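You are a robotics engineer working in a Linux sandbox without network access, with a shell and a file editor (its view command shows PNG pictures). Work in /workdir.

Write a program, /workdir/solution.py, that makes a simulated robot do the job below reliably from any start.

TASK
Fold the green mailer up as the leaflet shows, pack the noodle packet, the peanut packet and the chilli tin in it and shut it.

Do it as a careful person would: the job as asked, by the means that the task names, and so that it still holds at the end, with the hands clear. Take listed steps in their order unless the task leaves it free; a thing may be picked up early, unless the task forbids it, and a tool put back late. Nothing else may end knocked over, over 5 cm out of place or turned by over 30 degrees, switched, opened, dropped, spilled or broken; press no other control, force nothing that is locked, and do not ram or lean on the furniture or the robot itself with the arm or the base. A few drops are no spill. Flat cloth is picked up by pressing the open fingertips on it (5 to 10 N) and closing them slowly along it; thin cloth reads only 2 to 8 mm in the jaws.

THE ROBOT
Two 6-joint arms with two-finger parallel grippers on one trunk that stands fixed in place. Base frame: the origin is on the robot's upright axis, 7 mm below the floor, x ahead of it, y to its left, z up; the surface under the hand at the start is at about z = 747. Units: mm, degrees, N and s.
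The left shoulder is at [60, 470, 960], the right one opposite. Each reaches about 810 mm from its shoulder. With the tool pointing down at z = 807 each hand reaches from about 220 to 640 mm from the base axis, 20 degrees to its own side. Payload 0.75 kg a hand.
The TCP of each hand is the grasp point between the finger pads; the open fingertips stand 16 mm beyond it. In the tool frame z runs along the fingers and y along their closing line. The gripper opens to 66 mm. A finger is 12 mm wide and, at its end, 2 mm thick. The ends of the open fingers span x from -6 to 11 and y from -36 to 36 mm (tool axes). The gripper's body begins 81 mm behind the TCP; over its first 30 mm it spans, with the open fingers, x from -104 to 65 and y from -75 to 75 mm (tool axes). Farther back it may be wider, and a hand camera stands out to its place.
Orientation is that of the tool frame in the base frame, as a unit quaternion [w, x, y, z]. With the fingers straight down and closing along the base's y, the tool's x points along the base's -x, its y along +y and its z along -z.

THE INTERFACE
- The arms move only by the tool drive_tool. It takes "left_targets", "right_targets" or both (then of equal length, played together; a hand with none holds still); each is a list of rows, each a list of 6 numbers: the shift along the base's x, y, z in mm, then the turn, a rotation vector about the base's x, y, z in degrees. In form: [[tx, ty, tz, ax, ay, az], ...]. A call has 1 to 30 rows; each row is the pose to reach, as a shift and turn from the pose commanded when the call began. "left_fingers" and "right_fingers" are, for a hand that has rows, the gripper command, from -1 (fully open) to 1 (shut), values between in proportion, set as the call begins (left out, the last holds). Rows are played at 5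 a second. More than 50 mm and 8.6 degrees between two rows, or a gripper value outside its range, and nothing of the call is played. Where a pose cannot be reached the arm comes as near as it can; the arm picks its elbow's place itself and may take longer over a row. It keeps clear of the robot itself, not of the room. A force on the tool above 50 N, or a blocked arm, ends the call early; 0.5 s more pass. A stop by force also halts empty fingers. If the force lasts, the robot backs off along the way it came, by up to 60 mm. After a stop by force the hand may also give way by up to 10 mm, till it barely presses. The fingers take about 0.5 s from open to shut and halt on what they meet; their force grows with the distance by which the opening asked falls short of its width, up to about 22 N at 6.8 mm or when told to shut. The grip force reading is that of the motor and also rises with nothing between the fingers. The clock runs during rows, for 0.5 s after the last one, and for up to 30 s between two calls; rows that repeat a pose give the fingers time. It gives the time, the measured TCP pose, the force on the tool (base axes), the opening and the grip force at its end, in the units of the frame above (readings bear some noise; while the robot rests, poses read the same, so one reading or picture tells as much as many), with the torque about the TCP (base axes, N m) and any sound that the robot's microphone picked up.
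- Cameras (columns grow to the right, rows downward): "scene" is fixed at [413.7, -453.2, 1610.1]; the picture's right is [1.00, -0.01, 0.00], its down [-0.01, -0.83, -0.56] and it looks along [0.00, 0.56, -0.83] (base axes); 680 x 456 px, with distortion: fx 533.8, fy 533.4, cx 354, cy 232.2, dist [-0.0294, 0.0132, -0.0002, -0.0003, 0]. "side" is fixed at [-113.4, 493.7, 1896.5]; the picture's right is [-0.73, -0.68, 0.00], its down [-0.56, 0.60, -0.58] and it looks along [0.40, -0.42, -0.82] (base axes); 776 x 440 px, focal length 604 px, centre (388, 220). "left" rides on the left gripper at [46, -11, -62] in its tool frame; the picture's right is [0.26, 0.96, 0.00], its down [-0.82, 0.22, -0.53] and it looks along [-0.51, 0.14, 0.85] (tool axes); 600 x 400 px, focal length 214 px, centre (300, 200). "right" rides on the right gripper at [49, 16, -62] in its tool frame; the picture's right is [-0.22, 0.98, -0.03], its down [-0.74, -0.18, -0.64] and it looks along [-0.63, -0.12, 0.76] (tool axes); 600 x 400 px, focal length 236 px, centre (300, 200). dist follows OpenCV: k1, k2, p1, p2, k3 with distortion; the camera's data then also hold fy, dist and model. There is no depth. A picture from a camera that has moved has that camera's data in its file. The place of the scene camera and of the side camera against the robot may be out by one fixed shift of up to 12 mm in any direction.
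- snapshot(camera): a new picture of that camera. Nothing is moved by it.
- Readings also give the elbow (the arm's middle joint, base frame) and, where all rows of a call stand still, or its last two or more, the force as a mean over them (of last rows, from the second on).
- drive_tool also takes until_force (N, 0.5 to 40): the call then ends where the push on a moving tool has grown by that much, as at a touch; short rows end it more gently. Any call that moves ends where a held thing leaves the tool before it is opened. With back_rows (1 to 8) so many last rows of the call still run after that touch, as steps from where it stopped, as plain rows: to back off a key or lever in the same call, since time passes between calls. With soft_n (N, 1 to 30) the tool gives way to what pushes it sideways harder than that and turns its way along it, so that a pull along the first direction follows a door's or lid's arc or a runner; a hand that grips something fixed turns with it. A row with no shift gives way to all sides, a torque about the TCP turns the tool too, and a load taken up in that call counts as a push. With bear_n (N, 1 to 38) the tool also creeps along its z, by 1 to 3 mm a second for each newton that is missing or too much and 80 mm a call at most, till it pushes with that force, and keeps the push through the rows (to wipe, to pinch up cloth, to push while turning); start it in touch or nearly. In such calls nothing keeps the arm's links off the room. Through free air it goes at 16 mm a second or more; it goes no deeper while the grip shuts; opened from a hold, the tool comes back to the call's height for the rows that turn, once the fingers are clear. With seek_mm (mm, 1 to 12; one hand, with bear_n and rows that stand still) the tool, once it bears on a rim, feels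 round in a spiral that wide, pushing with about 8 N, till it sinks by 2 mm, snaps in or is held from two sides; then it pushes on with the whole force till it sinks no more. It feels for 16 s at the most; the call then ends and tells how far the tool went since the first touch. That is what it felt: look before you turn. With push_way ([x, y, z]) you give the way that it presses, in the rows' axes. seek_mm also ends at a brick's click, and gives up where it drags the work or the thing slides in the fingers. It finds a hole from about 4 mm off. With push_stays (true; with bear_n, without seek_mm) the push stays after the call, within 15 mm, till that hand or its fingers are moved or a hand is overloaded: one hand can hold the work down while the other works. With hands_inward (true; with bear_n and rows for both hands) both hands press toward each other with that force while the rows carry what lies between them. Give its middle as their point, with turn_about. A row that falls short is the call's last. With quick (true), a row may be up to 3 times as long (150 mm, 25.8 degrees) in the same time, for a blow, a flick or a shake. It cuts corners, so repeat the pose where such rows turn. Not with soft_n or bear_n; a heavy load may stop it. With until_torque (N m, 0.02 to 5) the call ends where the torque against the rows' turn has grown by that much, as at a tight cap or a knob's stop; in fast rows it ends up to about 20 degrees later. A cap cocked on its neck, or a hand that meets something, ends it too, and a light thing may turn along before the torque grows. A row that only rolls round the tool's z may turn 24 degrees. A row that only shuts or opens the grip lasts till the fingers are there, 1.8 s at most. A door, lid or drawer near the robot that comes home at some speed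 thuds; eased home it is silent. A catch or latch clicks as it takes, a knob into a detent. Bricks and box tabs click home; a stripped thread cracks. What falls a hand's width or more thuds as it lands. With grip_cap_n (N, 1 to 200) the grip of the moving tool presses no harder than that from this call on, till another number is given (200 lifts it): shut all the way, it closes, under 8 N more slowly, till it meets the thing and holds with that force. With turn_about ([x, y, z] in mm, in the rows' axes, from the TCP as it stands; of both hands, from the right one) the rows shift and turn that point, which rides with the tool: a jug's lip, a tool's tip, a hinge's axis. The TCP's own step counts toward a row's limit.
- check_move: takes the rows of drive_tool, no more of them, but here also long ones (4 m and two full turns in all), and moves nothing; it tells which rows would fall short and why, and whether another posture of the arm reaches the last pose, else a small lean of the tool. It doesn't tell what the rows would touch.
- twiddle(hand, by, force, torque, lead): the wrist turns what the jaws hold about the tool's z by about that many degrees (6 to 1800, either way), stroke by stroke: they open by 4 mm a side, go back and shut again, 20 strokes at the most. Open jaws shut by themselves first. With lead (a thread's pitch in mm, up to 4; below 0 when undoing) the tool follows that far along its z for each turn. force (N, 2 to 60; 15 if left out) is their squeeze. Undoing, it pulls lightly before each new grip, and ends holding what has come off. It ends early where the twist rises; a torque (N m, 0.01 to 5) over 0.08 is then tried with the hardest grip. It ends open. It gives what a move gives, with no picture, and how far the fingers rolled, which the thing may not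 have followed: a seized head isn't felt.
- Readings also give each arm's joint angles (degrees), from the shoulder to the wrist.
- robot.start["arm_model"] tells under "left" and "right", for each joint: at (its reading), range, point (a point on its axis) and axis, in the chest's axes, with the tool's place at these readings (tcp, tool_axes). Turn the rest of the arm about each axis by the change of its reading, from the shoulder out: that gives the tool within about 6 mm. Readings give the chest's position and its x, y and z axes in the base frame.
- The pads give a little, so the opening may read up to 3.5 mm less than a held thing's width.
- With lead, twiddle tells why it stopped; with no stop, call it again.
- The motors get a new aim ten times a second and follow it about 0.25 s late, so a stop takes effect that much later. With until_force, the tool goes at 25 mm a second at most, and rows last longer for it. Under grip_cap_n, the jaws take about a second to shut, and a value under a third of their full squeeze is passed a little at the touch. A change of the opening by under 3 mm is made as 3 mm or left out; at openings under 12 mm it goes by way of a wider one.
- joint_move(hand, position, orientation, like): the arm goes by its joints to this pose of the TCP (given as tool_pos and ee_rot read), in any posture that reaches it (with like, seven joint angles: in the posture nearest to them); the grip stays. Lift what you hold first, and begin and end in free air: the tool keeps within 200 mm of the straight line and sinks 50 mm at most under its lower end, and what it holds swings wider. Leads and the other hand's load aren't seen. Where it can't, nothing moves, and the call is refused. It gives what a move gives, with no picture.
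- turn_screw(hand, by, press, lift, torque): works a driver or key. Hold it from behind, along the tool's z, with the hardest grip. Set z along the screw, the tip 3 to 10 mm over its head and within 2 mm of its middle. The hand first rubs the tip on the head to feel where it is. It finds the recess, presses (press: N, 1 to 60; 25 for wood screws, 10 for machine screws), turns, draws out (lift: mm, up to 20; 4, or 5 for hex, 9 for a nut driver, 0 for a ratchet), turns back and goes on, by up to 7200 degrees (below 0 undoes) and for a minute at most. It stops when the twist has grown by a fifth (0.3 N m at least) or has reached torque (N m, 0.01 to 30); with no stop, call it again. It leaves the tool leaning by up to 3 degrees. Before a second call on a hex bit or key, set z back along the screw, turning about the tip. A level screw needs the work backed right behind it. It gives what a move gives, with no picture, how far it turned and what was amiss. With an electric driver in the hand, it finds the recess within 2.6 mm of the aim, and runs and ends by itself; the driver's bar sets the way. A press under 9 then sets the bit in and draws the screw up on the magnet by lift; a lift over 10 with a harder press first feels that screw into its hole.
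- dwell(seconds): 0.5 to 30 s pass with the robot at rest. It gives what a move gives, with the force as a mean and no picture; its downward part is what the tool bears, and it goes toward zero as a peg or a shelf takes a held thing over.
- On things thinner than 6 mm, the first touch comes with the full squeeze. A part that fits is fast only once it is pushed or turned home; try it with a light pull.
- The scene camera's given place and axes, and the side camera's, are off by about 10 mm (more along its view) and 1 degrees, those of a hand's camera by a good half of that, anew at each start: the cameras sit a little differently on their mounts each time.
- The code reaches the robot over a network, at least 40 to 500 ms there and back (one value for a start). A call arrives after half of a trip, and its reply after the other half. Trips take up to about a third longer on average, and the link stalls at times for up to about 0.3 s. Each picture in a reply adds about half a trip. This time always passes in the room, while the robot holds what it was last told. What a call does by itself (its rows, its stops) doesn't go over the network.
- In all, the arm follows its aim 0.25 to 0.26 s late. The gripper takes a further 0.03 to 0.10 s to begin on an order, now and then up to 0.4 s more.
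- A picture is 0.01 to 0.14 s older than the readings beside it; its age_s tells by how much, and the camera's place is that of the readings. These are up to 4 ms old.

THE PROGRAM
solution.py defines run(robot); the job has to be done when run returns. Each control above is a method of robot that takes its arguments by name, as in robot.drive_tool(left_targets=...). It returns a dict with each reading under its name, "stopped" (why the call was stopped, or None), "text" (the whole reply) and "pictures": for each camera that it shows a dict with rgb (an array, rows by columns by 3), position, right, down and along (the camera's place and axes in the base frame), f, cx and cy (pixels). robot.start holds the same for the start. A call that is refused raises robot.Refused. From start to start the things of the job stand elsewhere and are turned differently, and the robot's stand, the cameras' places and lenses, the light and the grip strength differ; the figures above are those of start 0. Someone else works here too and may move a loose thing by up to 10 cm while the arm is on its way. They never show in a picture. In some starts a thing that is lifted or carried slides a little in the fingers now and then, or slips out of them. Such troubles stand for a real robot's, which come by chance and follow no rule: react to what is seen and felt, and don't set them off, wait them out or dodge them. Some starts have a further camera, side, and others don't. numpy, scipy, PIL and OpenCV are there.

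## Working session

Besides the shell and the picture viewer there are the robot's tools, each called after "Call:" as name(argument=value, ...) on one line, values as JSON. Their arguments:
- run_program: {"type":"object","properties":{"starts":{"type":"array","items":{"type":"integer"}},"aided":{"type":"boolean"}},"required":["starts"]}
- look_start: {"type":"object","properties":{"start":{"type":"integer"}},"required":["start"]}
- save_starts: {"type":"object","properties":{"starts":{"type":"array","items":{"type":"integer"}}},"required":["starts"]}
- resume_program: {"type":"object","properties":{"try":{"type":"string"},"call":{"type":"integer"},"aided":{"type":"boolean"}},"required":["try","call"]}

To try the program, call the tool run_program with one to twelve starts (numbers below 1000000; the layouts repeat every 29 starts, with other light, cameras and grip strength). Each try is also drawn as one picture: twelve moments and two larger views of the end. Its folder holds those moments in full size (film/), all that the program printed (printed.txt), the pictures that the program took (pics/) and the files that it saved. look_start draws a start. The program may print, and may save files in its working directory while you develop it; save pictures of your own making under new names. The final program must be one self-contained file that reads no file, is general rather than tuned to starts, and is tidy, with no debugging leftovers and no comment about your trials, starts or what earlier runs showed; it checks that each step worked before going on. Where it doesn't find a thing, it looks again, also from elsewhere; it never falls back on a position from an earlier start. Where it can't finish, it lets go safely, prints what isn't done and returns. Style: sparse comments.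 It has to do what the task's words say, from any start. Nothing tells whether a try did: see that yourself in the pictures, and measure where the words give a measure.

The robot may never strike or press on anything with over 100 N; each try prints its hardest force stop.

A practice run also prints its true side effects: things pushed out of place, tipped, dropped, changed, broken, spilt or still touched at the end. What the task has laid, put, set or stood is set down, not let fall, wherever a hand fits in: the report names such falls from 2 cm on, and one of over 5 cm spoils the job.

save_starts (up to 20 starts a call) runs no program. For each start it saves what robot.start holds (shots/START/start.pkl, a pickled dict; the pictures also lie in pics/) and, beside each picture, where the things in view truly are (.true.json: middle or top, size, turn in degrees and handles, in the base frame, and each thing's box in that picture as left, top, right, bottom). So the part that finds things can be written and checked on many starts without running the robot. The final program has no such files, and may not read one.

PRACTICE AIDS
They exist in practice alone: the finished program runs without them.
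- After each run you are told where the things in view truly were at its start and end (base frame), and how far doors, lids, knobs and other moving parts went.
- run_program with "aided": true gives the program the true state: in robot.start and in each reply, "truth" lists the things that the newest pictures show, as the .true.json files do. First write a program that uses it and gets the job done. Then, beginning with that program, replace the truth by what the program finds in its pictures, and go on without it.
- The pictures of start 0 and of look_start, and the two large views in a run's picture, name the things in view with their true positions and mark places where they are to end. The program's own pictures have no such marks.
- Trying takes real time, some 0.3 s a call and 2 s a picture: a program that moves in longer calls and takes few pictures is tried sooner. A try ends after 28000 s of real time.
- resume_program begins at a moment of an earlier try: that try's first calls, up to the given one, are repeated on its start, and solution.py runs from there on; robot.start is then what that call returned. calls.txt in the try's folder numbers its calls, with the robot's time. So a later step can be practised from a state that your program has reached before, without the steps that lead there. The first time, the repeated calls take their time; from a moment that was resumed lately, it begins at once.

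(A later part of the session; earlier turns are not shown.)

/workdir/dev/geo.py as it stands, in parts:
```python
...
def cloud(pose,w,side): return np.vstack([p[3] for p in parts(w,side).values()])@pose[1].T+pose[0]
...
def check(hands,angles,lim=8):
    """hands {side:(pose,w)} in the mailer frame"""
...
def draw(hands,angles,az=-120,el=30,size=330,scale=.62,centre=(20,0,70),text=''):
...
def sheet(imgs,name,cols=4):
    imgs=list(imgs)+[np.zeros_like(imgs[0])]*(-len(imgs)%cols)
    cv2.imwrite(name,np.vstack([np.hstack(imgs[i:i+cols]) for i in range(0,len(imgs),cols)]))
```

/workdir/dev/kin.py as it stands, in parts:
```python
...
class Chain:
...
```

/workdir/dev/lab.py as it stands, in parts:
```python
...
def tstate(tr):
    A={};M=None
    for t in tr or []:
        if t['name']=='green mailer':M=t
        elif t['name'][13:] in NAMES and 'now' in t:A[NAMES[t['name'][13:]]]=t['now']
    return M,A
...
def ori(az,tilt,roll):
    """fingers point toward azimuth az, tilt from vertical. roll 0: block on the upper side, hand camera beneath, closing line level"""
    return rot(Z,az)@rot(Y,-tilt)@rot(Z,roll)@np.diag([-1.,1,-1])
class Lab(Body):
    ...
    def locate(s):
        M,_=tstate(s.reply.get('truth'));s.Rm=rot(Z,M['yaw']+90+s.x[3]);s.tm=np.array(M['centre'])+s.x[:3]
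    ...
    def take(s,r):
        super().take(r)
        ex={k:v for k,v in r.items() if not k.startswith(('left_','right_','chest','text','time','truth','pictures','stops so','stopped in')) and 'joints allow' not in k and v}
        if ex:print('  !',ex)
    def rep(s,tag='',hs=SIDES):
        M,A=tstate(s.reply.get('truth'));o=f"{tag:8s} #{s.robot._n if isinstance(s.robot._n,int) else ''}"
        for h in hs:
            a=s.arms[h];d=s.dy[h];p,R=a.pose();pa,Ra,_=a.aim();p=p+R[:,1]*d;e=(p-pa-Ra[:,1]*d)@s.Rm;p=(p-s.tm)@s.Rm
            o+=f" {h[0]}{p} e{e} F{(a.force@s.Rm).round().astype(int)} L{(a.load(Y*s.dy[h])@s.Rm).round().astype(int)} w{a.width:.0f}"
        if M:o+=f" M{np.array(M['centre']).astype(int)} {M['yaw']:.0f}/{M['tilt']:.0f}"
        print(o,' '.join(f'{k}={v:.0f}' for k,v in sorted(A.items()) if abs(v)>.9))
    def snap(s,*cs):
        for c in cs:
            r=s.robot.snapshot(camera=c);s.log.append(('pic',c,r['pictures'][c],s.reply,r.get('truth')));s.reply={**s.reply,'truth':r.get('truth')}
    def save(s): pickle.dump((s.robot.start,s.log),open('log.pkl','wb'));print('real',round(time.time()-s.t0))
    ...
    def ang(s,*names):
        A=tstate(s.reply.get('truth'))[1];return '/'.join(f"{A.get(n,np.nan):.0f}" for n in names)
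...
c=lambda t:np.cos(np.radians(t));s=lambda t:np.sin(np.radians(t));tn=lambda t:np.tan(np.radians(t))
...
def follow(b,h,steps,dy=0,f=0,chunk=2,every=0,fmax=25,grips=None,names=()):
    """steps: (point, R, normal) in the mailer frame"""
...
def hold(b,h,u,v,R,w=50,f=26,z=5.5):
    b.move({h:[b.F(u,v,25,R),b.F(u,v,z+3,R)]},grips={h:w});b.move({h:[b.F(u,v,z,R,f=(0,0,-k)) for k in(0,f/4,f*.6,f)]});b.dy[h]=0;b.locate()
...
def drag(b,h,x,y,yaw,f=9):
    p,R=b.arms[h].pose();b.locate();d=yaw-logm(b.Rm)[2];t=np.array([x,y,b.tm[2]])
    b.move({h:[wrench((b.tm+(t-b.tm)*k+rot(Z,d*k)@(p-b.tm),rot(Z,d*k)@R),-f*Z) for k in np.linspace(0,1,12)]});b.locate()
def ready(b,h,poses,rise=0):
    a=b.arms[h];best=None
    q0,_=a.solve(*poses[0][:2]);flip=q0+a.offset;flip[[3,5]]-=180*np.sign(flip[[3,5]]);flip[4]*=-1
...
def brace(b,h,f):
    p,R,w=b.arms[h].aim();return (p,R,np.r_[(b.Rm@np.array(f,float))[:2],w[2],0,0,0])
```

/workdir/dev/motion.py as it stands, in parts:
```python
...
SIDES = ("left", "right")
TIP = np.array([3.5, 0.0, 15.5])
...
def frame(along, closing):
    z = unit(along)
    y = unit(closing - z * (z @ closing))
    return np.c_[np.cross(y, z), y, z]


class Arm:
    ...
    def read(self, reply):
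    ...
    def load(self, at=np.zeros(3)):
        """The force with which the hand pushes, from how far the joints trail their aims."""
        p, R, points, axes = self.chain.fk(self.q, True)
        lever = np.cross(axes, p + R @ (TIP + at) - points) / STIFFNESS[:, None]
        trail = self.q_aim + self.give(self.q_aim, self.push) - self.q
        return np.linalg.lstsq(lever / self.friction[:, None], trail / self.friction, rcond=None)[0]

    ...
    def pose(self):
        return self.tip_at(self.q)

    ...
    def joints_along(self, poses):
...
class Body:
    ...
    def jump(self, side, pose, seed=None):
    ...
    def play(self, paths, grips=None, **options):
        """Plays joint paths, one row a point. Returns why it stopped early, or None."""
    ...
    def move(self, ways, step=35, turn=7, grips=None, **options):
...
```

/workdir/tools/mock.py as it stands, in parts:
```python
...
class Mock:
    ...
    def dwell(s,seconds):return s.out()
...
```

Call:
run_program(starts=[0], aided=true)

```text
start 0: the program ran to its end; ended at 51 s after 33 calls; force stops 0; side effects: none; picture: runs/019_start0/film.png
truly, at the start (base frame, mm): green mailer middle [368.0, -96.0, 749.0], turned -99.0 degrees; noodle packet middle [299.0, 245.0, 764.0], turned 94.0 degrees; green mailer inside top [372.0, -96.0, 750.0], turned -99.0 degrees; peanut packet middle [365.0, 238.0, 764.0], turned 97.0 degrees; chilli tin middle [504.0, 223.0, 764.0], turned 102.0 degrees; small goods board middle [394.0, 239.0, 751.0], turned -87.0 degrees; green mailer front wall middle [282.0, -81.0, 749.0], turned to 0.0 degrees (shut 90.0, open 0.0); green mailer left front ear middle [302.0, 32.0, 749.0], turned to -0.0 degrees (shut 90.0, open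 0.0); green mailer left inner wall middle [400.0, 96.0, 749.0], turned to 0.0 degrees (shut 90.0, open 0.0); green mailer left outer wall middle [389.0, 28.0, 749.0], turned to -0.0 degrees (shut 90.0, open 0.0); green mailer left wall top middle [394.0, 62.0, 749.0], turned to 0.0 degrees (shut 90.0, open 0.0); green mailer right front ear middle [264.0, -195.0, 749.0], turned to -0.0 degrees (shut 90.0, open 0.0); green mailer right outer wall middle [348.0, -219.0, 749.0], turned to -0.0 degrees (shut 90.0, open 0.0); green mailer back wall middle [455.0, -110.0, 749.0], turned to -0.0 degrees (shut 90.0, open 0.0); green mailer left back ear middle [472.0, 3.0, 749.0], turned to 0.0 degrees (shut 90.0, open 0.0); green mailer right wall top middle [342.0, -253.0, 749.0], turned to 0.0 degrees (shut 90.0, open 0.0)
truly, at the end (base frame, mm): green mailer middle [381.0, -111.0, 749.0], turned -78.0 degrees; noodle packet middle [299.0, 245.0, 764.0], turned 94.0 degrees; green mailer inside top [385.0, -110.0, 750.0], turned -78.0 degrees; peanut packet middle [365.0, 238.0, 764.0], turned 97.0 degrees; chilli tin middle [504.0, 223.0, 764.0], turned 102.0 degrees; green mailer front wall middle [295.0, -129.0, 749.0], turned to 0.0 degrees (shut 90.0, open 0.0); green mailer left inner wall middle [341.0, 79.0, 749.0], turned to -0.0 degrees (shut 90.0, open 0.0); green mailer left wall top middle [348.0, 46.0, 749.0], turned to -0.0 degrees (shut 90.0, open 0.0); green mailer left front ear middle [272.0, -16.0, 749.0], turned to 0.0 degrees (shut 90.0, open 0.0); green mailer left outer wall middle [355.0, 12.0, 749.0], turned to 0.0 degrees (shut 90.0, open 0.0); green mailer left back ear middle [442.0, 20.0, 749.0], turned to 0.1 degrees (shut 90.0, open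 0.0); green mailer right front ear middle [319.0, -241.0, 749.0], turned to 0.1 degrees (shut 90.0, open 0.0); green mailer left lid wing middle [530.0, 28.0, 749.0], turned to 0.0 degrees (shut 90.0, open 0.0); small goods board middle [394.0, 239.0, 751.0], turned -87.0 degrees; green mailer right outer wall middle [406.0, -233.0, 749.0], turned to 0.3 degrees (shut 90.0, open 0.0); green mailer back wall middle [467.0, -93.0, 749.0], turned to 0.0 degrees (shut 90.0, open 0.0)
truly, parts that move: green mailer front wall turns from 90 (shut) to 0 (open) degrees: 0 at the start, 0 to 0.1 on the way, 0 at the end; green mailer left front ear turns from 90 (shut) to 0 (open) degrees: -0 at the start, -0 to -0 on the way, 0 at the end; green mailer left inner wall turns from 90 (shut) to 0 (open) degrees: 0 at the start, 0 to 0 on the way, -0 at the end; green mailer left outer wall turns from 90 (shut) to 0 (open) degrees: -0 at the start, -0 to 0.1 on the way, 0 at the end; green mailer left wall top turns from 90 (shut) to 0 (open) degrees: 0 at the start, 0 to 0 on the way, -0 at the end; green mailer right front ear turns from 90 (shut) to 0 (open) degrees: -0 at the start, -0 to 0.1 on the way, 0.1 at the end; green mailer right outer wall turns from 90 (shut) to 0 (open) degrees: -0 at the start, -0 to 0.4 on the way, 0.3 at the end; green mailer back wall turns from 90 (shut) to 0 (open) degrees: -0 at the start, -0 to -0 on the way, 0 at the end
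drag     #5 l[14.  20.1  5.9] e[-1.7 -2.2 -0.1] F[-3  8 14] L[-2  9 -6] w66 M[ 397 -110  749] -78/0 
hold     #8 l[26.9 59.4  6.1] e[1.6 0.6 0.6] F[ 0  6 40] L[  0  -1 -33] w40 M[ 396 -107  749] -78/0 
touch    #11 r[-125.4   45.3    0.8] e[0.2 0.3 0.5] F[1 1 5] L[-1 -1  1] w66 M[ 396 -107  749] -78/0 
edge     #12 l[28.4 57.8  6.1] e[ 3.2 -1.1  0.6] F[ 3 17 41] L[-13   7 -26] w40 r[-117.    42.5    1.6] e[ 2.6 -2.5  1.3] F[-17  -5   1] L[16  3 -5] w66 M[ 399 -109  749] -77/0 
lift     #14 r[-87.   28.   17.6] e[ 31.4 -17.    5.3] F[-1  0 -5] L[0 1 2] w66 M[ 378 -119  749] -80/0 
lift     #15 r[-88.3  28.6  26.7] e[ 25.4 -16.5  -0.2] F[-1  0 -5] L[0 0 1] w66 M[ 377 -120  749] -80/0 
held     #16 r[-88.3  28.6  26.8] e[ 25.4 -16.4  -0.1] F[-2  0 -5] L[0 0 0] w66 M[ 377 -120  749] -80/0 
free     #17 r[-126.6   44.9   14.9] e[ 0.5 -0.1 -0.4] F[ 6  6 -4] L[-1 -1  2] w66 M[ 377 -120  749] -80/0 
touch    #18 r[-125.5   44.8    0.9] e[ 0.1 -0.2  0.6] F[1 1 4] L[0 0 1] w66 M[ 377 -120  749] -80/0 
edge     #19 l[29.7 61.7  6.2] e[-13.9  -7.8   0.7] F[14 -5 28] L[-15  10 -24] w40 r[-114.4   40.6    1. ] e[ 5.2 -4.4  0.8] F[-21  -3   1] L[19  3 -4] w66 M[ 383 -118  749] -78/0 
lift     #21 r[-72.9  24.9  19.4] e[ 45.6 -20.1   7.1] F[ 0  1 -5] L[-3 -2  3] w66 M[ 368 -125  749] -80/0 
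lift     #22 r[-77.9  24.   26.1] e[ 35.8 -21.   -0.9] F[-1  0 -5] L[-1 -1  1] w66 M[ 368 -125  749] -80/0 
held     #23 r[-77.9  24.   26.1] e[ 35.8 -21.   -0.9] F[-1  1 -6] L[-1 -1  1] w66 M[ 368 -125  749] -80/0 
free     #24 r[-126.6   44.3   14.2] e[ 0.4 -0.8 -1. ] F[ 6  5 -4] L[-1 -1  3] w66 M[ 368 -124  749] -80/0 
carry25  #26 r[-87.6  30.5  16.9] e[ 24.3 -14.5   0.1] F[ 0  1 -5] L[-2 -2  2] w66 M[ 381 -119  749] -78/0 
carry40  #27 r[-90.6  34.6  27.1] e[ 12.7 -10.5  -3.1] F[-1  1 -6] L[-4 -3  4] w66 M[ 381 -119  749] -78/0 
carry55  #28 r[-89.2  41.8  39.1] e[ 2.4 -3.2 -1.9] F[-1  0 -4] L[0 1 0] w66 M[ 381 -119  749] -78/0 
carry70  #29 r[-78.3  44.2  48. ] e[-0.9 -0.8 -0.3] F[-5 -6  1] L[ 1  1 -2] w66 M[ 381 -119  749] -78/0 
carry85  #30 r[-62.8  44.   51.6] e[-0.9 -1.  -0.2] F[-5 -3  2] L[ 2  2 -3] w66 M[ 381 -119  749] -78/0 
held     #31 l[36.5 64.8  5.7] e[-15.9  -7.3   0.3] F[-5  3 34] L[  2   3 -25] w40 r[-62.7  44.1  51.6] e[-0.8 -0.9 -0.2] F[-6 -5  1] L[ 3  3 -4] w66 M[ 382 -119  749] -78/0 
free     #33 r[-123.4   45.    67.5] e[ 0.4 -0.   0.1] F[ 5  5 -3] L[ 1  1 -2] w66 M[ 382 -119  749] -78/0 
real 97
```

```bash
cd /workdir && python3 -c "
import cv2,glob,numpy as np
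f=sorted(glob.glob('runs/019_start0/pics/*right.png'))[1:]
cv2.imwrite('view/a.png',np.hstack([cv2.resize(cv2.imread(k)[70:230,280:440],None,fx=4,fy=4,interpolation=cv2.INTER_CUBIC) for k in f]))"
```

```text
(no output)
```

View /workdir/view/a.png

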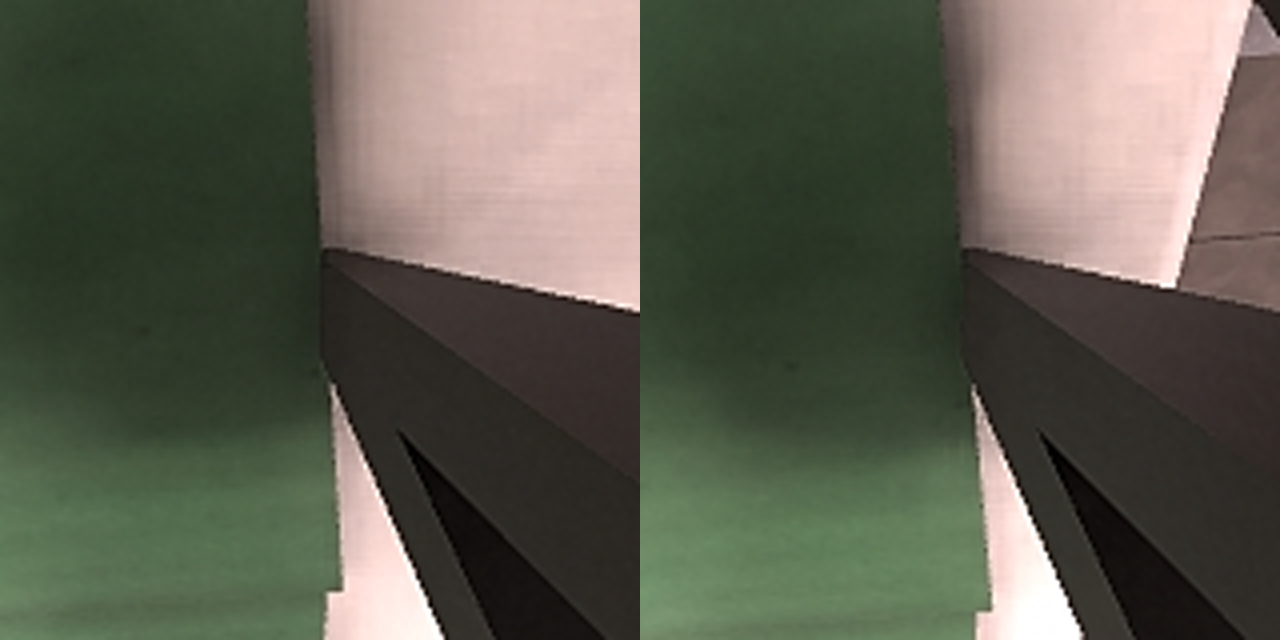

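```bash
cd /workdir && cat > dev/steps.py <<'EOF'
from lab import *
def wall_pose(sg,th,r,e,delta,phi):
    """contact on the outer face of the right ear, e along the ear from its crease (below 0: on the wall)"""
    rr=np.array([sg*c(th),0,s(th)]);n=np.array([-sg*s(th),0,c(th)]);ee=-V*c(delta)+n*s(delta);m=V*s(delta)+n*c(delta)
    p=np.array([sg*56.5,-90,0])+r*rr+(e*ee-1.6*m if e>0 else -e*V-1.6*n)
    return p,frame(-(ee*c(phi)+rr*s(phi)),m),n
def enter(b,sg):
    F=b.F;R=ori(90,55,-90);dy=-33;u=80*sg;b.dy['right']=dy;name='bearR' if sg>0 else 'fearR'
    def arc(t,r,f=0): return F(u,-90-r*c(t),r*s(t),R,dy,f=(0,f*c(t),-f*s(t)))
    for N in(10,10,12):
        b.move({'right':[arc(15,62),arc(5,60),arc(.2,58)]},step=8,grips={'right':66})
        b.move({'right':[arc(.2,55),arc(.2,52,1),arc(.2,52,N/2),arc(.2,52,N),arc(.2,52,N),arc(.2,52,N)]+[arc(t,52,N) for t in (3,8,14,20,24)]+[arc(20,52,N/2),arc(15,62)]});b.rep('free',['right']);b.locate()
        if float(b.ang(name))>1.5:break
    b.move({'right':[arc(2,62),arc(.5,57),arc(.5,46,3)]},step=5);b.rep('under',['right'])
def carry(sg):
    out=[]
    for th,r,e,d,phi in((0,26,42,12,0),(0,30,34,24,0),(3,36,22,35,0),(8,42,10,35,4),(14,46,0,35,10),(20,48,-8,33,16),(26,48,-8,28,22),(32,48,-8,23,26),(38,48,-8,18,30),(44,48,-8,13,32),(50,48,-8,9,32),(56,48,-8,6,32)):
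        p,_,n=wall_pose(sg,th,r,e,d,phi);out.append((p,wall_pose(sg,th,r,e,max(d,35-th),phi)[1],n))
    return out
EOF
cat > /tmp/t.py <<'EOF'
import sys; sys.path.insert(0,'/workdir/dev')
from steps import *
from geo import *
im=[]
for (p,R,n),(th,d) in zip(carry(1),((0,12),(0,24),(3,35),(8,35),(14,35),(20,33),(26,28),(32,23),(38,18),(44,13),(50,9),(56,6))):
    h={'right':((p+33*R[:,1],R),66)};A={'back':th,'bearR':d};print(th,check(h,A,5))
    if th in(14,56):im.append(draw(h,A,az=-140))
for th in(50,90,128):
    p,R,n=wall_pose(1,th,28,10,0,42);h={'right':((p+1.6*R[:,1],R),3)};A={'back':th};print(th,check(h,A,8))
    if th>50:im.append(draw(h,A,az=-140))
sheet(im,'view/a.png')
EOF
python3 /tmp/t.py
```

```text
0 r.f--bearR:-4
0 r.f--bearR:-4
3 r.f--bearR:-0
8 r.f--bearR:-0
14 r.f--back:-1 r.f--bearR:-0
20 r.f--back:-4 r.f--lid:4 r.f--bearR:-5 r.f--wingR:3
26 r.f--back:-4 r.f--lid:3 r.f--bearR:-4 r.f--wingR:-1
32 r.f--back:-3 r.f--lid:3 r.f--bearR:-3 r.f--wingR:-4
38 r.f--back:-3 r.f--lid:2 r.f--bearR:-3 r.f--wingR:-8
44 r.f--back:-2 r.f--lid:2 r.f--bearR:-2 r.f--wingR:-10 r.rail-wingR:5
50 r.f--back:-1 r.f--lid:2 r.f--bearR:-1 r.f--wingR:-8 r.rail-wingR:4
56 r.f--back:-1 r.f--lid:2 r.f--bearR:-1 r.f--wingR:-5 r.rail-wingR:4
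50 r.f+-back:3 r.f--back:3 r.f+-bearR:-0 r.f--bearR:-0 r.f+-wingR:4 r.f--wingR:4 r.rail-wingR:8 r.block-wingR:-1 r.rail-table:2
90 r.f+-back:3 r.f--back:3 r.f+-bearR:-0 r.f--bearR:-0 r.f+-wingR:4 r.f--wingR:4 r.rail-wingR:8 r.block-wingR:-1
128 r.f+-back:3 r.f--back:3 r.rail-innerR:1 r.cam-innerR:0 r.f+-bearR:-0 r.f--bearR:-0 r.f+-wingR:4 r.f--wingR:4 r.rail-wingR:8 r.block-wingR:-1 r.rail-table:5 r.cam-table:2
```

View /workdir/view/a.png

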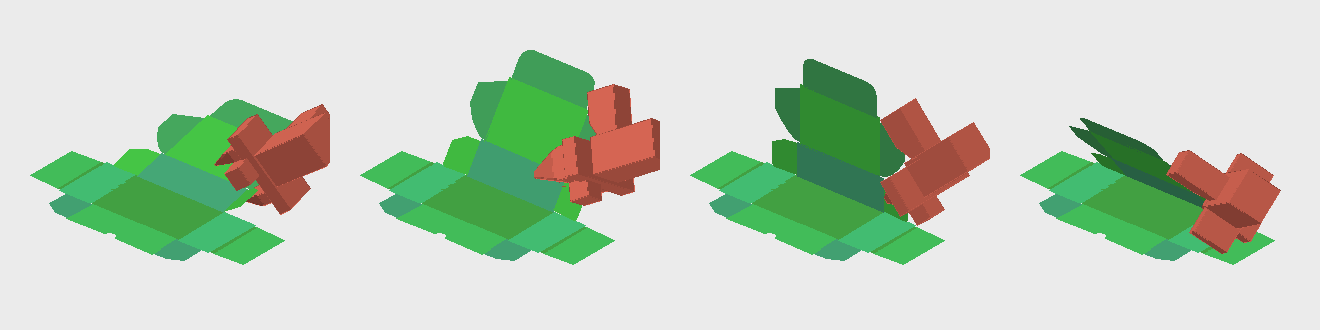

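```bash
cd /workdir && python3 - <<'EOF'
s=open('dev/steps.py').read()
s=s[:s.index('def carry')]+'''CARRY=((0,26,42,12,0),(0,30,34,24,0),(3,36,22,35,0),(8,42,10,35,3),(14,46,0,33,6),(20,47,-8,28,9),(26,47,-8,24,12),(32,47,-8,21,14),(38,47,-8,18,16),(44,47,-8,15,17),(50,47,-8,12,18),(56,47,-8,8,19),(62,47,-8,4,20),(68,47,-8,0,20),(74,47,-8,-4,20),(80,47,-8,-8,20))
def carry(sg):
    out=[]
    for th,r,e,d,phi in CARRY:
        p,_,n=wall_pose(sg,th,r,e,d,phi);out.append((p,wall_pose(sg,th,r,e,max(d,35-th),phi)[1],n))
    return out
def top_fork(th,r,v=-20,phi=90):
    p,R,n=wall_pose(-1,th,r,-90-v,0,phi);return (*(p+1.6*n),R)
'''
open('dev/steps.py','w').write(s)
EOF
cat > /tmp/t.py <<'EOF'
import sys; sys.path.insert(0,'/workdir/dev')
from steps import *
from geo import *
for sg,k,e in((1,'back','bearR'),(-1,'front','fearR')):
  for (p,R,n),(th,_,_,d,_) in list(zip(carry(sg),CARRY))[3::2]:
    h={'right':((p+33*R[:,1],R),66)};A={k:th,e:max(d,0)};print(th,check(h,A,5))
EOF
python3 /tmp/t.py
cat > solution.py <<'EOF'
import sys; sys.path.insert(0,'/workdir/dev')
from steps import *
def run(robot):
    b=Lab(robot);P=b.P;F=b.F;a=b.arms['right']
    H=ori(-80,42,0)
    b.jump('left',F(15,20,50,H));hold(b,'left',15,20,H,66,9);drag(b,'left',400,-110,12);b.rep('drag',['left'])
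    up(b,'left',[(0,0,15)]);hold(b,'left',12,55,ori(-90,42,0),66,32);b.rep('hold',['left'])
    C=carry(1)
    ready(b,'right',[F(80,-152,40,ori(90,55,-90),-33)]+[F(*p,R,-33) for p,R,n in C]);b.snap('right')
    enter(b,1)
    follow(b,'right',C,-33,1,chunk=1,names=['back','bearR','wingR']);b.take(robot.dwell(seconds=5));b.rep('held');b.snap('scene')
    b.move({'right':[F(*wall_pose(1,t,47,e,0,22)[0],wall_pose(1,t,47,e,d,22)[1],-33) for t,e,d in((70,-8,0),(55,-8,0),(40,0,12),(36,65,15))]});b.rep('free',['right'])
    up(b,'left',[(0,0,20),(0,150,90)]);b.snap('right');b.rep();b.locate()
    t0=float(b.ang('back'));b.dy['right']=0
    def fork(t,back=0,f=0):
        p,R,n=wall_pose(1,t,28,13,0,42);return F(*(p+1.6*n-R[:,2]*back),R,f=(0,0,-f))
    t0=max(t0,50)
    b.move({'right':[fork(t0,70)]},grips={'right':40});b.move({'right':[fork(t0)]},step=15);b.rep('in',['right'])
    b.move({'right':[fork(t0)]*4},grips={'right':0});b.rep('pinch',['right']);b.snap('right')
    for t in(65,80,95,110,120,128):
        b.move({'right':[fork(k) for k in np.linspace(t0,t,4)[1:]]+[fork(t)]*6});t0=t;b.rep(f'{t}',['right'])
    b.take(robot.dwell(seconds=5));b.rep('held',['right']);b.snap('scene','side')
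    b.save()
EOF
./mk
```

```text
8 r.f--bearR:-0
20 r.f--back:-4 r.f--bearR:-4
32 r.f--back:-3 r.f--bearR:-3 r.f--wingR:4
44 r.f--back:-2 r.f--bearR:-2 r.f--wingR:2
56 r.f--back:-1 r.f--bearR:-1 r.f--wingR:0
68 r.f--back:-0 r.f--lid:5 r.f--bearR:-0 r.f--wingR:-0
80 r.f--back:0 r.f--bearR:1 r.f--wingR:2
8 r.f--fearR:-0
20 r.f--front:-4 r.f--fearR:-4
32 r.f--front:-3 r.f--fearR:-3
44 r.f--front:-2 r.block-innerR:5 r.f--fearR:-2
56 r.f--front:-1 r.block-innerR:-4 r.f--fearR:-1 r.block-table:-4
68 r.f--front:-0 r.block-innerR:-9 r.f--fearR:-0 r.block-table:-17
80 r.f--front:0 r.block-innerR:-9 r.f--fearR:1 r.block-table:-24
Traceback (most recent call last):
  File "/workdir/tools/mock.py", line 35, in <module>
    with contextlib.redirect_stdout(io.StringIO()): runpy.run_path('/workdir/solution.py')['run'](m)
                                                    ~~~~~~~~~~~~~~~~~~~~~~~~~~~~~~~~~~~~~~~~~~~~~^^^
  File "/workdir/dev/motion.py", line 86, in joints_along
    raise Stuck(f"the {self.side} hand does not reach {np.round(p)}")
motion.Stuck: the right hand does not reach [ 401. -209.  776.]
```

```bash
cd /workdir && cat >> dev/geo.py <<'EOF'
import pickle
_st=pickle.load(open('/workdir/shots/0/start.pkl','rb'));CH={s:Chain(_st,s) for s in SIDES}
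def joints(side,poses,boxpose,w=0,show=True):
    Rm=rot(Z,boxpose[2]);tm=np.array([*boxpose[:2],749.]);q=np.array([0,0,90,0,90,0.]);out=[]
    for p,R in poses:
        pw,Rw=Rm@p+tm,Rm@R;q,m=CH[side].ik(pw-Rw@TIP,Rw,q);C=cloud((pw,Rw),w,side)
        out.append((q,m,np.maximum(C[:,0]-183,C[:,2]-839).min()))
        if show:print('   ',q.round().astype(int),'room %.0f platform %.0f'%out[-1][1:])
    return out
EOF
cat > /tmp/t.py <<'EOF'
import sys; sys.path.insert(0,'/workdir/dev')
from steps import *
from geo import *
for B in((400,-110,12),(380,-230,15)):
  print(B);joints('right',[(p+33*R[:,1],R) for p,R,n in carry(1)[::5]]+[wall_pose(1,t,28,13,0,42)[:2] for t in(50,90,128)],B,66)
EOF
python3 /tmp/t.py
```

```text
(400, -110, 12)
    [ 11  50  81  62  68 -36] room 20 platform 268
    [ 15  53  79  69  68 -54] room 17 platform 263
    [ 13  52  84  73  76 -91] room 18 platform 238
    [  12   54   83   69   85 -127] room 16 platform 232
    [ 14  71  43  50  99 -77] room -1 platform 284
    [  15   44   90   59   60 -125] room 26 platform 232
    [ 15  38 117 105  48 162] room 13 platform 154
(380, -230, 15)
    [ -2  48  86  54  77 -45] room 22 platform 256
    [  2  49  87  61  77 -63] room 21 platform 248
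    [ -1  49  90  62  86 -99] room 21 platform 226
    [  -2   51   88   57   93 -135] room 19 platform 220
    [  3  64  57  41 103 -91] room 6 platform 269
    [   0   41   97   51   68 -136] room 29 platform 220
    [ -4  37 121  86  57 160] room 15 platform 143
```

```bash
cd /workdir && python3 - <<'EOF'
s=open('dev/lab.py').read()
s=s.replace("for k in np.linspace(0,1,12)]});b.locate()","""for k in np.linspace(0,1,12)]})
    if type(b.robot).__name__=='Mock':M=tstate(b.reply['truth'])[0];M['centre'][:2]=x,y;M['yaw']=yaw-90
    b.locate()""")
open('dev/lab.py','w').write(s)
s=open('solution.py').read()
s=s.replace("400,-110,12","385,-140,12").replace("""    def fork(t,back=0,f=0):
        p,R,n=wall_pose(1,t,28,13,0,42);return F(*(p+1.6*n-R[:,2]*back),R,f=(0,0,-f))
""","").replace("    C=carry(1)\n","""    C=carry(1)
    def fork(t,back=0,f=0):
        p,R,n=wall_pose(1,t,28,13,0,42);return F(*(p+1.6*n-R[:,2]*back),R,f=(0,0,-f))
""").replace("for p,R,n in C]);","for p,R,n in C]+[fork(t) for t in(60,90,128)]);").replace("t0=max(t0,50)","t0=max(t0,60)").replace("fork(t0,70)]},grips={'right':40}","fork(t0,55)]},grips={'right':60}").replace("F(15,20,50,H)","F(15,45,50,H)").replace("'left',15,20,H","'left',15,45,H")
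open('solution.py','w').write(s)
EOF
./mk
```

```text
ok 51
```

Call:
run_program(starts=[0], aided=true)

```text
start 0: the program ran to its end; ended at 77 s after 49 calls; force stops 0; side effects: none; picture: runs/020_start0/film.png
truly, at the start (base frame, mm): green mailer middle [368.0, -96.0, 749.0], turned -99.0 degrees; noodle packet middle [299.0, 245.0, 764.0], turned 94.0 degrees; green mailer inside top [372.0, -96.0, 750.0], turned -99.0 degrees; peanut packet middle [365.0, 238.0, 764.0], turned 97.0 degrees; chilli tin middle [504.0, 223.0, 764.0], turned 102.0 degrees; small goods board middle [394.0, 239.0, 751.0], turned -87.0 degrees; green mailer front wall middle [282.0, -81.0, 749.0], turned to 0.0 degrees (shut 90.0, open 0.0); green mailer left front ear middle [302.0, 32.0, 749.0], turned to -0.0 degrees (shut 90.0, open 0.0); green mailer left inner wall middle [400.0, 96.0, 749.0], turned to 0.0 degrees (shut 90.0, open 0.0); green mailer left outer wall middle [389.0, 28.0, 749.0], turned to -0.0 degrees (shut 90.0, open 0.0); green mailer left wall top middle [394.0, 62.0, 749.0], turned to 0.0 degrees (shut 90.0, open 0.0); green mailer right front ear middle [264.0, -195.0, 749.0], turned to -0.0 degrees (shut 90.0, open 0.0); green mailer right outer wall middle [348.0, -219.0, 749.0], turned to -0.0 degrees (shut 90.0, open 0.0); green mailer back wall middle [455.0, -110.0, 749.0], turned to -0.0 degrees (shut 90.0, open 0.0); green mailer left back ear middle [472.0, 3.0, 749.0], turned to 0.0 degrees (shut 90.0, open 0.0); green mailer right wall top middle [342.0, -253.0, 749.0], turned to 0.0 degrees (shut 90.0, open 0.0)
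truly, at the end (base frame, mm): green mailer middle [384.0, -132.0, 749.0], turned -78.0 degrees; noodle packet middle [299.0, 245.0, 764.0], turned 94.0 degrees; green mailer inside top [388.0, -131.0, 750.0], turned -78.0 degrees; peanut packet middle [365.0, 238.0, 764.0], turned 97.0 degrees; chilli tin middle [504.0, 223.0, 764.0], turned 102.0 degrees; green mailer right outer wall middle [411.0, -254.0, 749.0], turned to 0.2 degrees (shut 90.0, open 0.0); green mailer right back ear middle [493.0, -226.0, 750.0], turned to 3.1 degrees (shut 90.0, open 0.0); green mailer right wall top middle [418.0, -288.0, 749.0], turned to -0.0 degrees (shut 90.0, open 0.0); green mailer right inner wall middle [425.0, -322.0, 749.0], turned to -0.0 degrees (shut 90.0, open 0.0); green mailer left inner wall middle [342.0, 58.0, 749.0], turned to -0.0 degrees (shut 90.0, open 0.0); green mailer left wall top middle [350.0, 24.0, 749.0], turned to -0.0 degrees (shut 90.0, open 0.0); green mailer right front ear middle [324.0, -263.0, 749.0], turned to 0.0 degrees (shut 90.0, open 0.0); green mailer back wall middle [470.0, -113.0, 749.0], turned to -0.0 degrees (shut 90.0, open 0.0); green mailer left outer wall middle [357.0, -10.0, 749.0], turned to 0.0 degrees (shut 90.0, open 0.0); green mailer right lid wing middle [577.0, -197.0, 749.0], turned to 0.0 degrees (shut 90.0, open 0.0); green mailer left back ear middle [444.0, -1.0, 749.0], turned to 0.0 degrees (shut 90.0, open 0.0)
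truly, parts that move: green mailer front wall turns from 90 (shut) to 0 (open) degrees: 0 at the start, 0 to 0 on the way, 0 at the end; green mailer left front ear turns from 90 (shut) to 0 (open) degrees: -0 at the start, -0 to -0 on the way, 0 at the end; green mailer left inner wall turns from 90 (shut) to 0 (open) degrees: 0 at the start, 0 to 0 on the way, -0 at the end; green mailer left outer wall turns from 90 (shut) to 0 (open) degrees: -0 at the start, -0 to -0 on the way, 0 at the end; green mailer left wall top turns from 90 (shut) to 0 (open) degrees: 0 at the start, 0 to 0 on the way, -0 at the end; green mailer right front ear turns from 90 (shut) to 0 (open) degrees: -0 at the start, -0 to -0 on the way, 0 at the end; green mailer right outer wall turns from 90 (shut) to 0 (open) degrees: -0 at the start, -0 to 0.2 on the way, 0.2 at the end; green mailer back wall turns from 90 (shut) to 0 (open) degrees: -0 at the start, -0 to -0 on the way, -0 at the end
drag     #5 l[12.8 45.5  5.9] e[ 5.1 -0.1 -0. ] F[-1  8 14] L[-2  6 -8] w66 M[ 389 -136  749] -78/0 
hold     #8 l[15.9 54.   5.9] e[ 3.  -0.8  0.4] F[-3 11 45] L[ -2   4 -32] w66 M[ 388 -136  749] -78/0 
free     #13 r[  79.8 -151.    16.4] e[-0.3 -1.1  0.4] F[-7  0  4] L[ 2  1 -3] w66 M[ 388 -137  749] -78/0 
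free     #15 r[  79.  -151.9   14.9] e[-1.1 -2.  -1.1] F[-7  1  2] L[ 1  1 -2] w66 M[ 388 -137  749] -78/0 bearR=2
under    #16 r[  81.1 -141.9   -0.2] e[ 1.  -5.9 -0.6] F[ 8 -8 -5] L[-1  4  1] w66 M[ 388 -137  749] -78/0 
   0/3/0:0N-2 0/3/0:0N-0 0/3/0:0N+0 0/3/0:-1N-2 0/3/0:-1N-2 0/3/0:-1N-2 0/3/0:-1N-1 0/3/0:1N+1 0/3/0:1N+0 0/3/0:0N-0 0/3/0:0N+0 0/3/0:-1N-1 0/3/nan:-1N-1 0/3/nan:-1N-1 0/3/nan:1N+1 0/3/nan:0N-1
held     #33 l[15.8 54.5  5.9] e[ 2.7 -1.3  0.4] F[-2 10 44] L[ -3   8 -31] w66 r[ 65.5 -82.1  46.9] e[-0.7 -0.2  0.9] F[-9  1  4] L[2 1 0] w66 M[ 388 -137  749] -78/0 bearR=3
free     #35 r[  95.8 -157.5   27. ] e[ 0.3 -2.6  0.7] F[-9  1  4] L[0 1 0] w66 M[ 388 -137  749] -78/0 bearR=3
         #37 l[ 17.6 203.8  95.3] e[ 1.9 -0.7 -0.5] F[ 3 -7 -3] L[-3  7  1] w66 r[  95.3 -157.8   26.9] e[-0.2 -2.8  0.6] F[-7  1  3] L[1 1 0] w66 M[ 384 -132  749] -78/0 bearR=3
in       #39 r[  71.  -102.2   25. ] e[0.5 0.8 0.8] F[ 3 -2  2] L[0 0 0] w60 M[ 384 -132  749] -78/0 bearR=3
pinch    #40 r[  70.2 -103.    23.5] e[-0.3 -0.1 -0.8] F[3 0 1] L[-1  0 -2] w0 M[ 384 -132  749] -78/0 bearR=3
65       #42 r[  67.7 -102.7   24.5] e[-0.6  0.3 -0.9] F[11  1 -5] L[-1  0  1] w0 M[ 384 -132  749] -78/0 bearR=3
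80       #43 r[  61.1 -103.9   26.5] e[-0.2 -1.  -1.1] F[ 9  1 -5] L[2 1 0] w0 M[ 384 -132  749] -78/0 bearR=3
95       #44 r[  54.1 -103.3   27.6] e[ 0.  -0.4 -0.2] F[ 8  0 -6] L[ 2  1 -1] w0 M[ 384 -132  749] -78/0 bearR=3
110      #45 r[  46.8 -103.3   26.7] e[-0.  -0.3  0.4] F[ 7 -1 -6] L[0 0 0] w0 M[ 384 -132  749] -78/0 bearR=3
120      #46 r[  41.5 -102.4   24.3] e[-0.9  0.5  0.1] F[ 2 -1  3] L[ 2  1 -3] w0 M[ 384 -132  749] -78/0 bearR=3
128      #47 r[  39.5 -103.4   22.3] e[ 0.3 -0.4  0.2] F[3 0 3] L[0 0 0] w0 M[ 384 -132  749] -78/0 bearR=3
held     #48 r[  39.5 -103.4   22.3] e[ 0.3 -0.4  0.2] F[ 2 -1  2] L[0 0 0] w0 M[ 384 -132  749] -78/0 bearR=3
real 135
```

```bash
cd /workdir && cat > solution.py <<'EOF'
import sys; sys.path.insert(0,'/workdir/dev')
from steps import *
def run(robot):
    b=Lab(robot);P=b.P;F=b.F;a=b.arms['right'];l=b.arms['left']
    H=ori(-80,42,0)
    b.jump('left',F(15,20,50,H));hold(b,'left',15,20,H,66,9);drag(b,'left',410,-115,15)
    up(b,'left',[(0,0,15)]);hold(b,'left',20,55,ori(-90,42,0),50,32);b.rep('hold',['left'])
    v=35;dy=33;b.dy['right']=dy
    def arc(t,r,N=0,dn=0):return F(-56.5-r*c(t),v,z0+r*s(t),T(tu,tv,-U),dy,f=(N*c(t),0,-N*s(t)*.5-dn))
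    def go(L):b.play({'right':a.joints_along([arc(*x) for x in L]),'left':l.joints_along([brace(b,'left',(-.4*x[2],0,0)) for x in L])})
    def at():p,R=a.pose();return ((p+R[:,1]*dy-b.tm)@b.Rm)[[0,2]]
    tu,tv,z0=15,0,0
    ready(b,'right',[arc(25,85),arc(0,69)]);b.snap('right')
    for tu,tv,N,D in((15,0,14,20),(30,0,14,20),(42,0,14,20),(30,0,8,12),(30,15,14,20),(30,15,8,12),(15,15,8,12),(30,0,14,6)):
        z0=2*s(tu)+5.5*s(tv)-.8;b.locate()
        b.move({'right':[arc(10,72),arc(3,67),arc(0,67),arc(0,67,0,4)]},step=8);print(tu,tv,N,D,'touch',at(),end=' ')
        go([(0,67,0,D/2),(0,67,0,D)]);print('press',at(),end=' ')
        go([(0,65,N/2,D),(0,63,N,D)]);print('push',at(),end=' ')
        go([(0,63,N,D*k) for k in(.8,.6,.4,.2)]);print('in',at(),end=' ')
        go([(t,63,N,-t/4) for t in(0,2,4,6,9,12)]);print('lift',at(),b.ang('front'),end=' ')
        b.take(robot.dwell(seconds=2));print(b.ang('front'),end=' ')
        go([(8,63,N*.5),(5,64,0),(8,72,0)]);print(b.ang('front'))
        b.move({'right':[arc(15,55),arc(3,55,0,4),arc(15,55)]},step=8)
    b.save()
EOF
./mk
```

```text
FAST 57 right [ 59.  21. 123. -80.  11.  39.] [ 57.  21. 122. -46.   9.   4.]
FAST 57 right [ 57.  21. 122. -46.   9.   4.] [ 56.  23. 120. -12.  11. -31.]
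ok 73
```

Call:
run_program(starts=[0], aided=true)

```text
start 0: the program ran to its end; ended at 117 s after 73 calls; force stops 1, the hardest at 50 N; side effects: the hand isn't clear of kit box; picture: runs/021_start0/film.png
truly, at the start (base frame, mm): green mailer middle [368.0, -96.0, 749.0], turned -99.0 degrees; noodle packet middle [299.0, 245.0, 764.0], turned 94.0 degrees; green mailer inside top [372.0, -96.0, 750.0], turned -99.0 degrees; peanut packet middle [365.0, 238.0, 764.0], turned 97.0 degrees; chilli tin middle [504.0, 223.0, 764.0], turned 102.0 degrees; small goods board middle [394.0, 239.0, 751.0], turned -87.0 degrees; green mailer front wall middle [282.0, -81.0, 749.0], turned to 0.0 degrees (shut 90.0, open 0.0); green mailer left front ear middle [302.0, 32.0, 749.0], turned to -0.0 degrees (shut 90.0, open 0.0); green mailer left inner wall middle [400.0, 96.0, 749.0], turned to 0.0 degrees (shut 90.0, open 0.0); green mailer left outer wall middle [389.0, 28.0, 749.0], turned to -0.0 degrees (shut 90.0, open 0.0); green mailer left wall top middle [394.0, 62.0, 749.0], turned to 0.0 degrees (shut 90.0, open 0.0); green mailer right front ear middle [264.0, -195.0, 749.0], turned to -0.0 degrees (shut 90.0, open 0.0); green mailer right outer wall middle [348.0, -219.0, 749.0], turned to -0.0 degrees (shut 90.0, open 0.0); green mailer back wall middle [455.0, -110.0, 749.0], turned to -0.0 degrees (shut 90.0, open 0.0); green mailer left back ear middle [472.0, 3.0, 749.0], turned to 0.0 degrees (shut 90.0, open 0.0); green mailer right wall top middle [342.0, -253.0, 749.0], turned to 0.0 degrees (shut 90.0, open 0.0)
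truly, at the end (base frame, mm): green mailer middle [529.0, -116.0, 749.0], turned -71.0 degrees; noodle packet middle [299.0, 245.0, 764.0], turned 94.0 degrees; green mailer inside top [533.0, -114.0, 750.0], turned -71.0 degrees; peanut packet middle [365.0, 238.0, 764.0], turned 97.0 degrees; chilli tin middle [504.0, 223.0, 764.0], turned 102.0 degrees; green mailer left front ear middle [409.0, -36.0, 749.0], turned to 0.0 degrees (shut 90.0, open 0.0); green mailer front wall middle [447.0, -145.0, 749.0], turned to -0.1 degrees (shut 90.0, open 0.0); green mailer left outer wall middle [488.0, 2.0, 749.0], turned to -0.0 degrees (shut 90.0, open 0.0); green mailer left wall top middle [476.0, 35.0, 749.0], turned to 0.0 degrees (shut 90.0, open 0.0); green mailer left inner wall middle [465.0, 67.0, 749.0], turned to 0.0 degrees (shut 90.0, open 0.0); green mailer right front ear middle [486.0, -253.0, 749.0], turned to 0.0 degrees (shut 90.0, open 0.0); green mailer left back ear middle [573.0, 21.0, 749.0], turned to 0.0 degrees (shut 90.0, open 0.0); green mailer back wall middle [612.0, -87.0, 749.0], turned to 0.0 degrees (shut 90.0, open 0.0); green mailer right outer wall middle [571.0, -234.0, 749.0], turned to -0.0 degrees (shut 90.0, open 0.0); green mailer right wall top middle [582.0, -267.0, 749.0], turned to 0.0 degrees (shut 90.0, open 0.0); green mailer right back ear middle [649.0, -196.0, 749.0], turned to 0.0 degrees (shut 90.0, open 0.0)
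truly, parts that move: green mailer front wall turns from 90 (shut) to 0 (open) degrees: 0 at the start, -0.1 to 0 on the way, -0.1 at the end; green mailer left front ear turns from 90 (shut) to 0 (open) degrees: -0 at the start, -0 to -0 on the way, 0 at the end; green mailer left inner wall turns from 90 (shut) to 0 (open) degrees: 0 at the start, 0 to 0 on the way, 0 at the end; green mailer left outer wall turns from 90 (shut) to 0 (open) degrees: -0 at the start, -0 to -0 on the way, -0 at the end; green mailer left wall top turns from 90 (shut) to 0 (open) degrees: 0 at the start, 0 to 0 on the way, 0 at the end; green mailer right front ear turns from 90 (shut) to 0 (open) degrees: -0 at the start, -0 to -0 on the way, 0 at the end; green mailer right outer wall turns from 90 (shut) to 0 (open) degrees: -0 at the start, -0 to 0.1 on the way, -0 at the end; green mailer back wall turns from 90 (shut) to 0 (open) degrees: -0 at the start, -0 to -0 on the way, 0 at the end
hold     #8 l[24.4 53.1  6.1] e[2.1 0.8 0.6] F[-4 13 45] L[ -2   4 -33] w50 M[ 404 -113  749] -75/0 
15 0 14 20 touch [-123.8   -0.2]   ! {'stopped': 'stopped in row 2 (left hand): the force on the tool passed its limit at 50 N (the readings are from after the stop); the commanded pose is now the measured one'}
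press [-124.1   -0. ] push [-123.4   -0.2] in [-90.7   3. ] lift [-89.7  23.8] -0 -0 -0
30 0 14 20 touch [-119.6    4.1] press [-123.2   -0.1] push [-121.7    0.2] in [-95.6   4.4] lift [-89.5  32.7] -0 -0 -0
42 0 14 20 touch [-118.6    5.4] press [-122.7   -0.2] push [-121.3    0.4] in [-97.4   5.9] lift [-91.4  34.7] -0 -0 -0
30 0 8 12 touch [-119.8    3.4] press [-122.8    0.1] push [-121.3    0.2] in [-105.6    3.7] lift [-98.7  31. ] -0 -0 -0
30 15 14 20 touch [-120.3    4.6] press [-121.4    1.4] push [-120.2    1.8] in [-99.   6.] lift [-89.9  37.3] -0 -0 -0
30 15 8 12 touch [-120.8    4. ] press [-122.8    1.5] push [-122.2    1.2] in [-106.7    6.2] lift [-98.1  34. ] -0 -0 -0
15 15 8 12 touch [-120.1    3.6] press [-121.2    2.9] push [-116.7    3.2] in [-115.7    3.4] lift [-113.4   14.6] -0 -0 -0
30 0 14 6 touch [-119.7    3.4] press [-123.4    0.2] push [-100.4    8.4] in [-102.     8.5] lift [-100.8   17.1] -0 -0 -0
real 129
```

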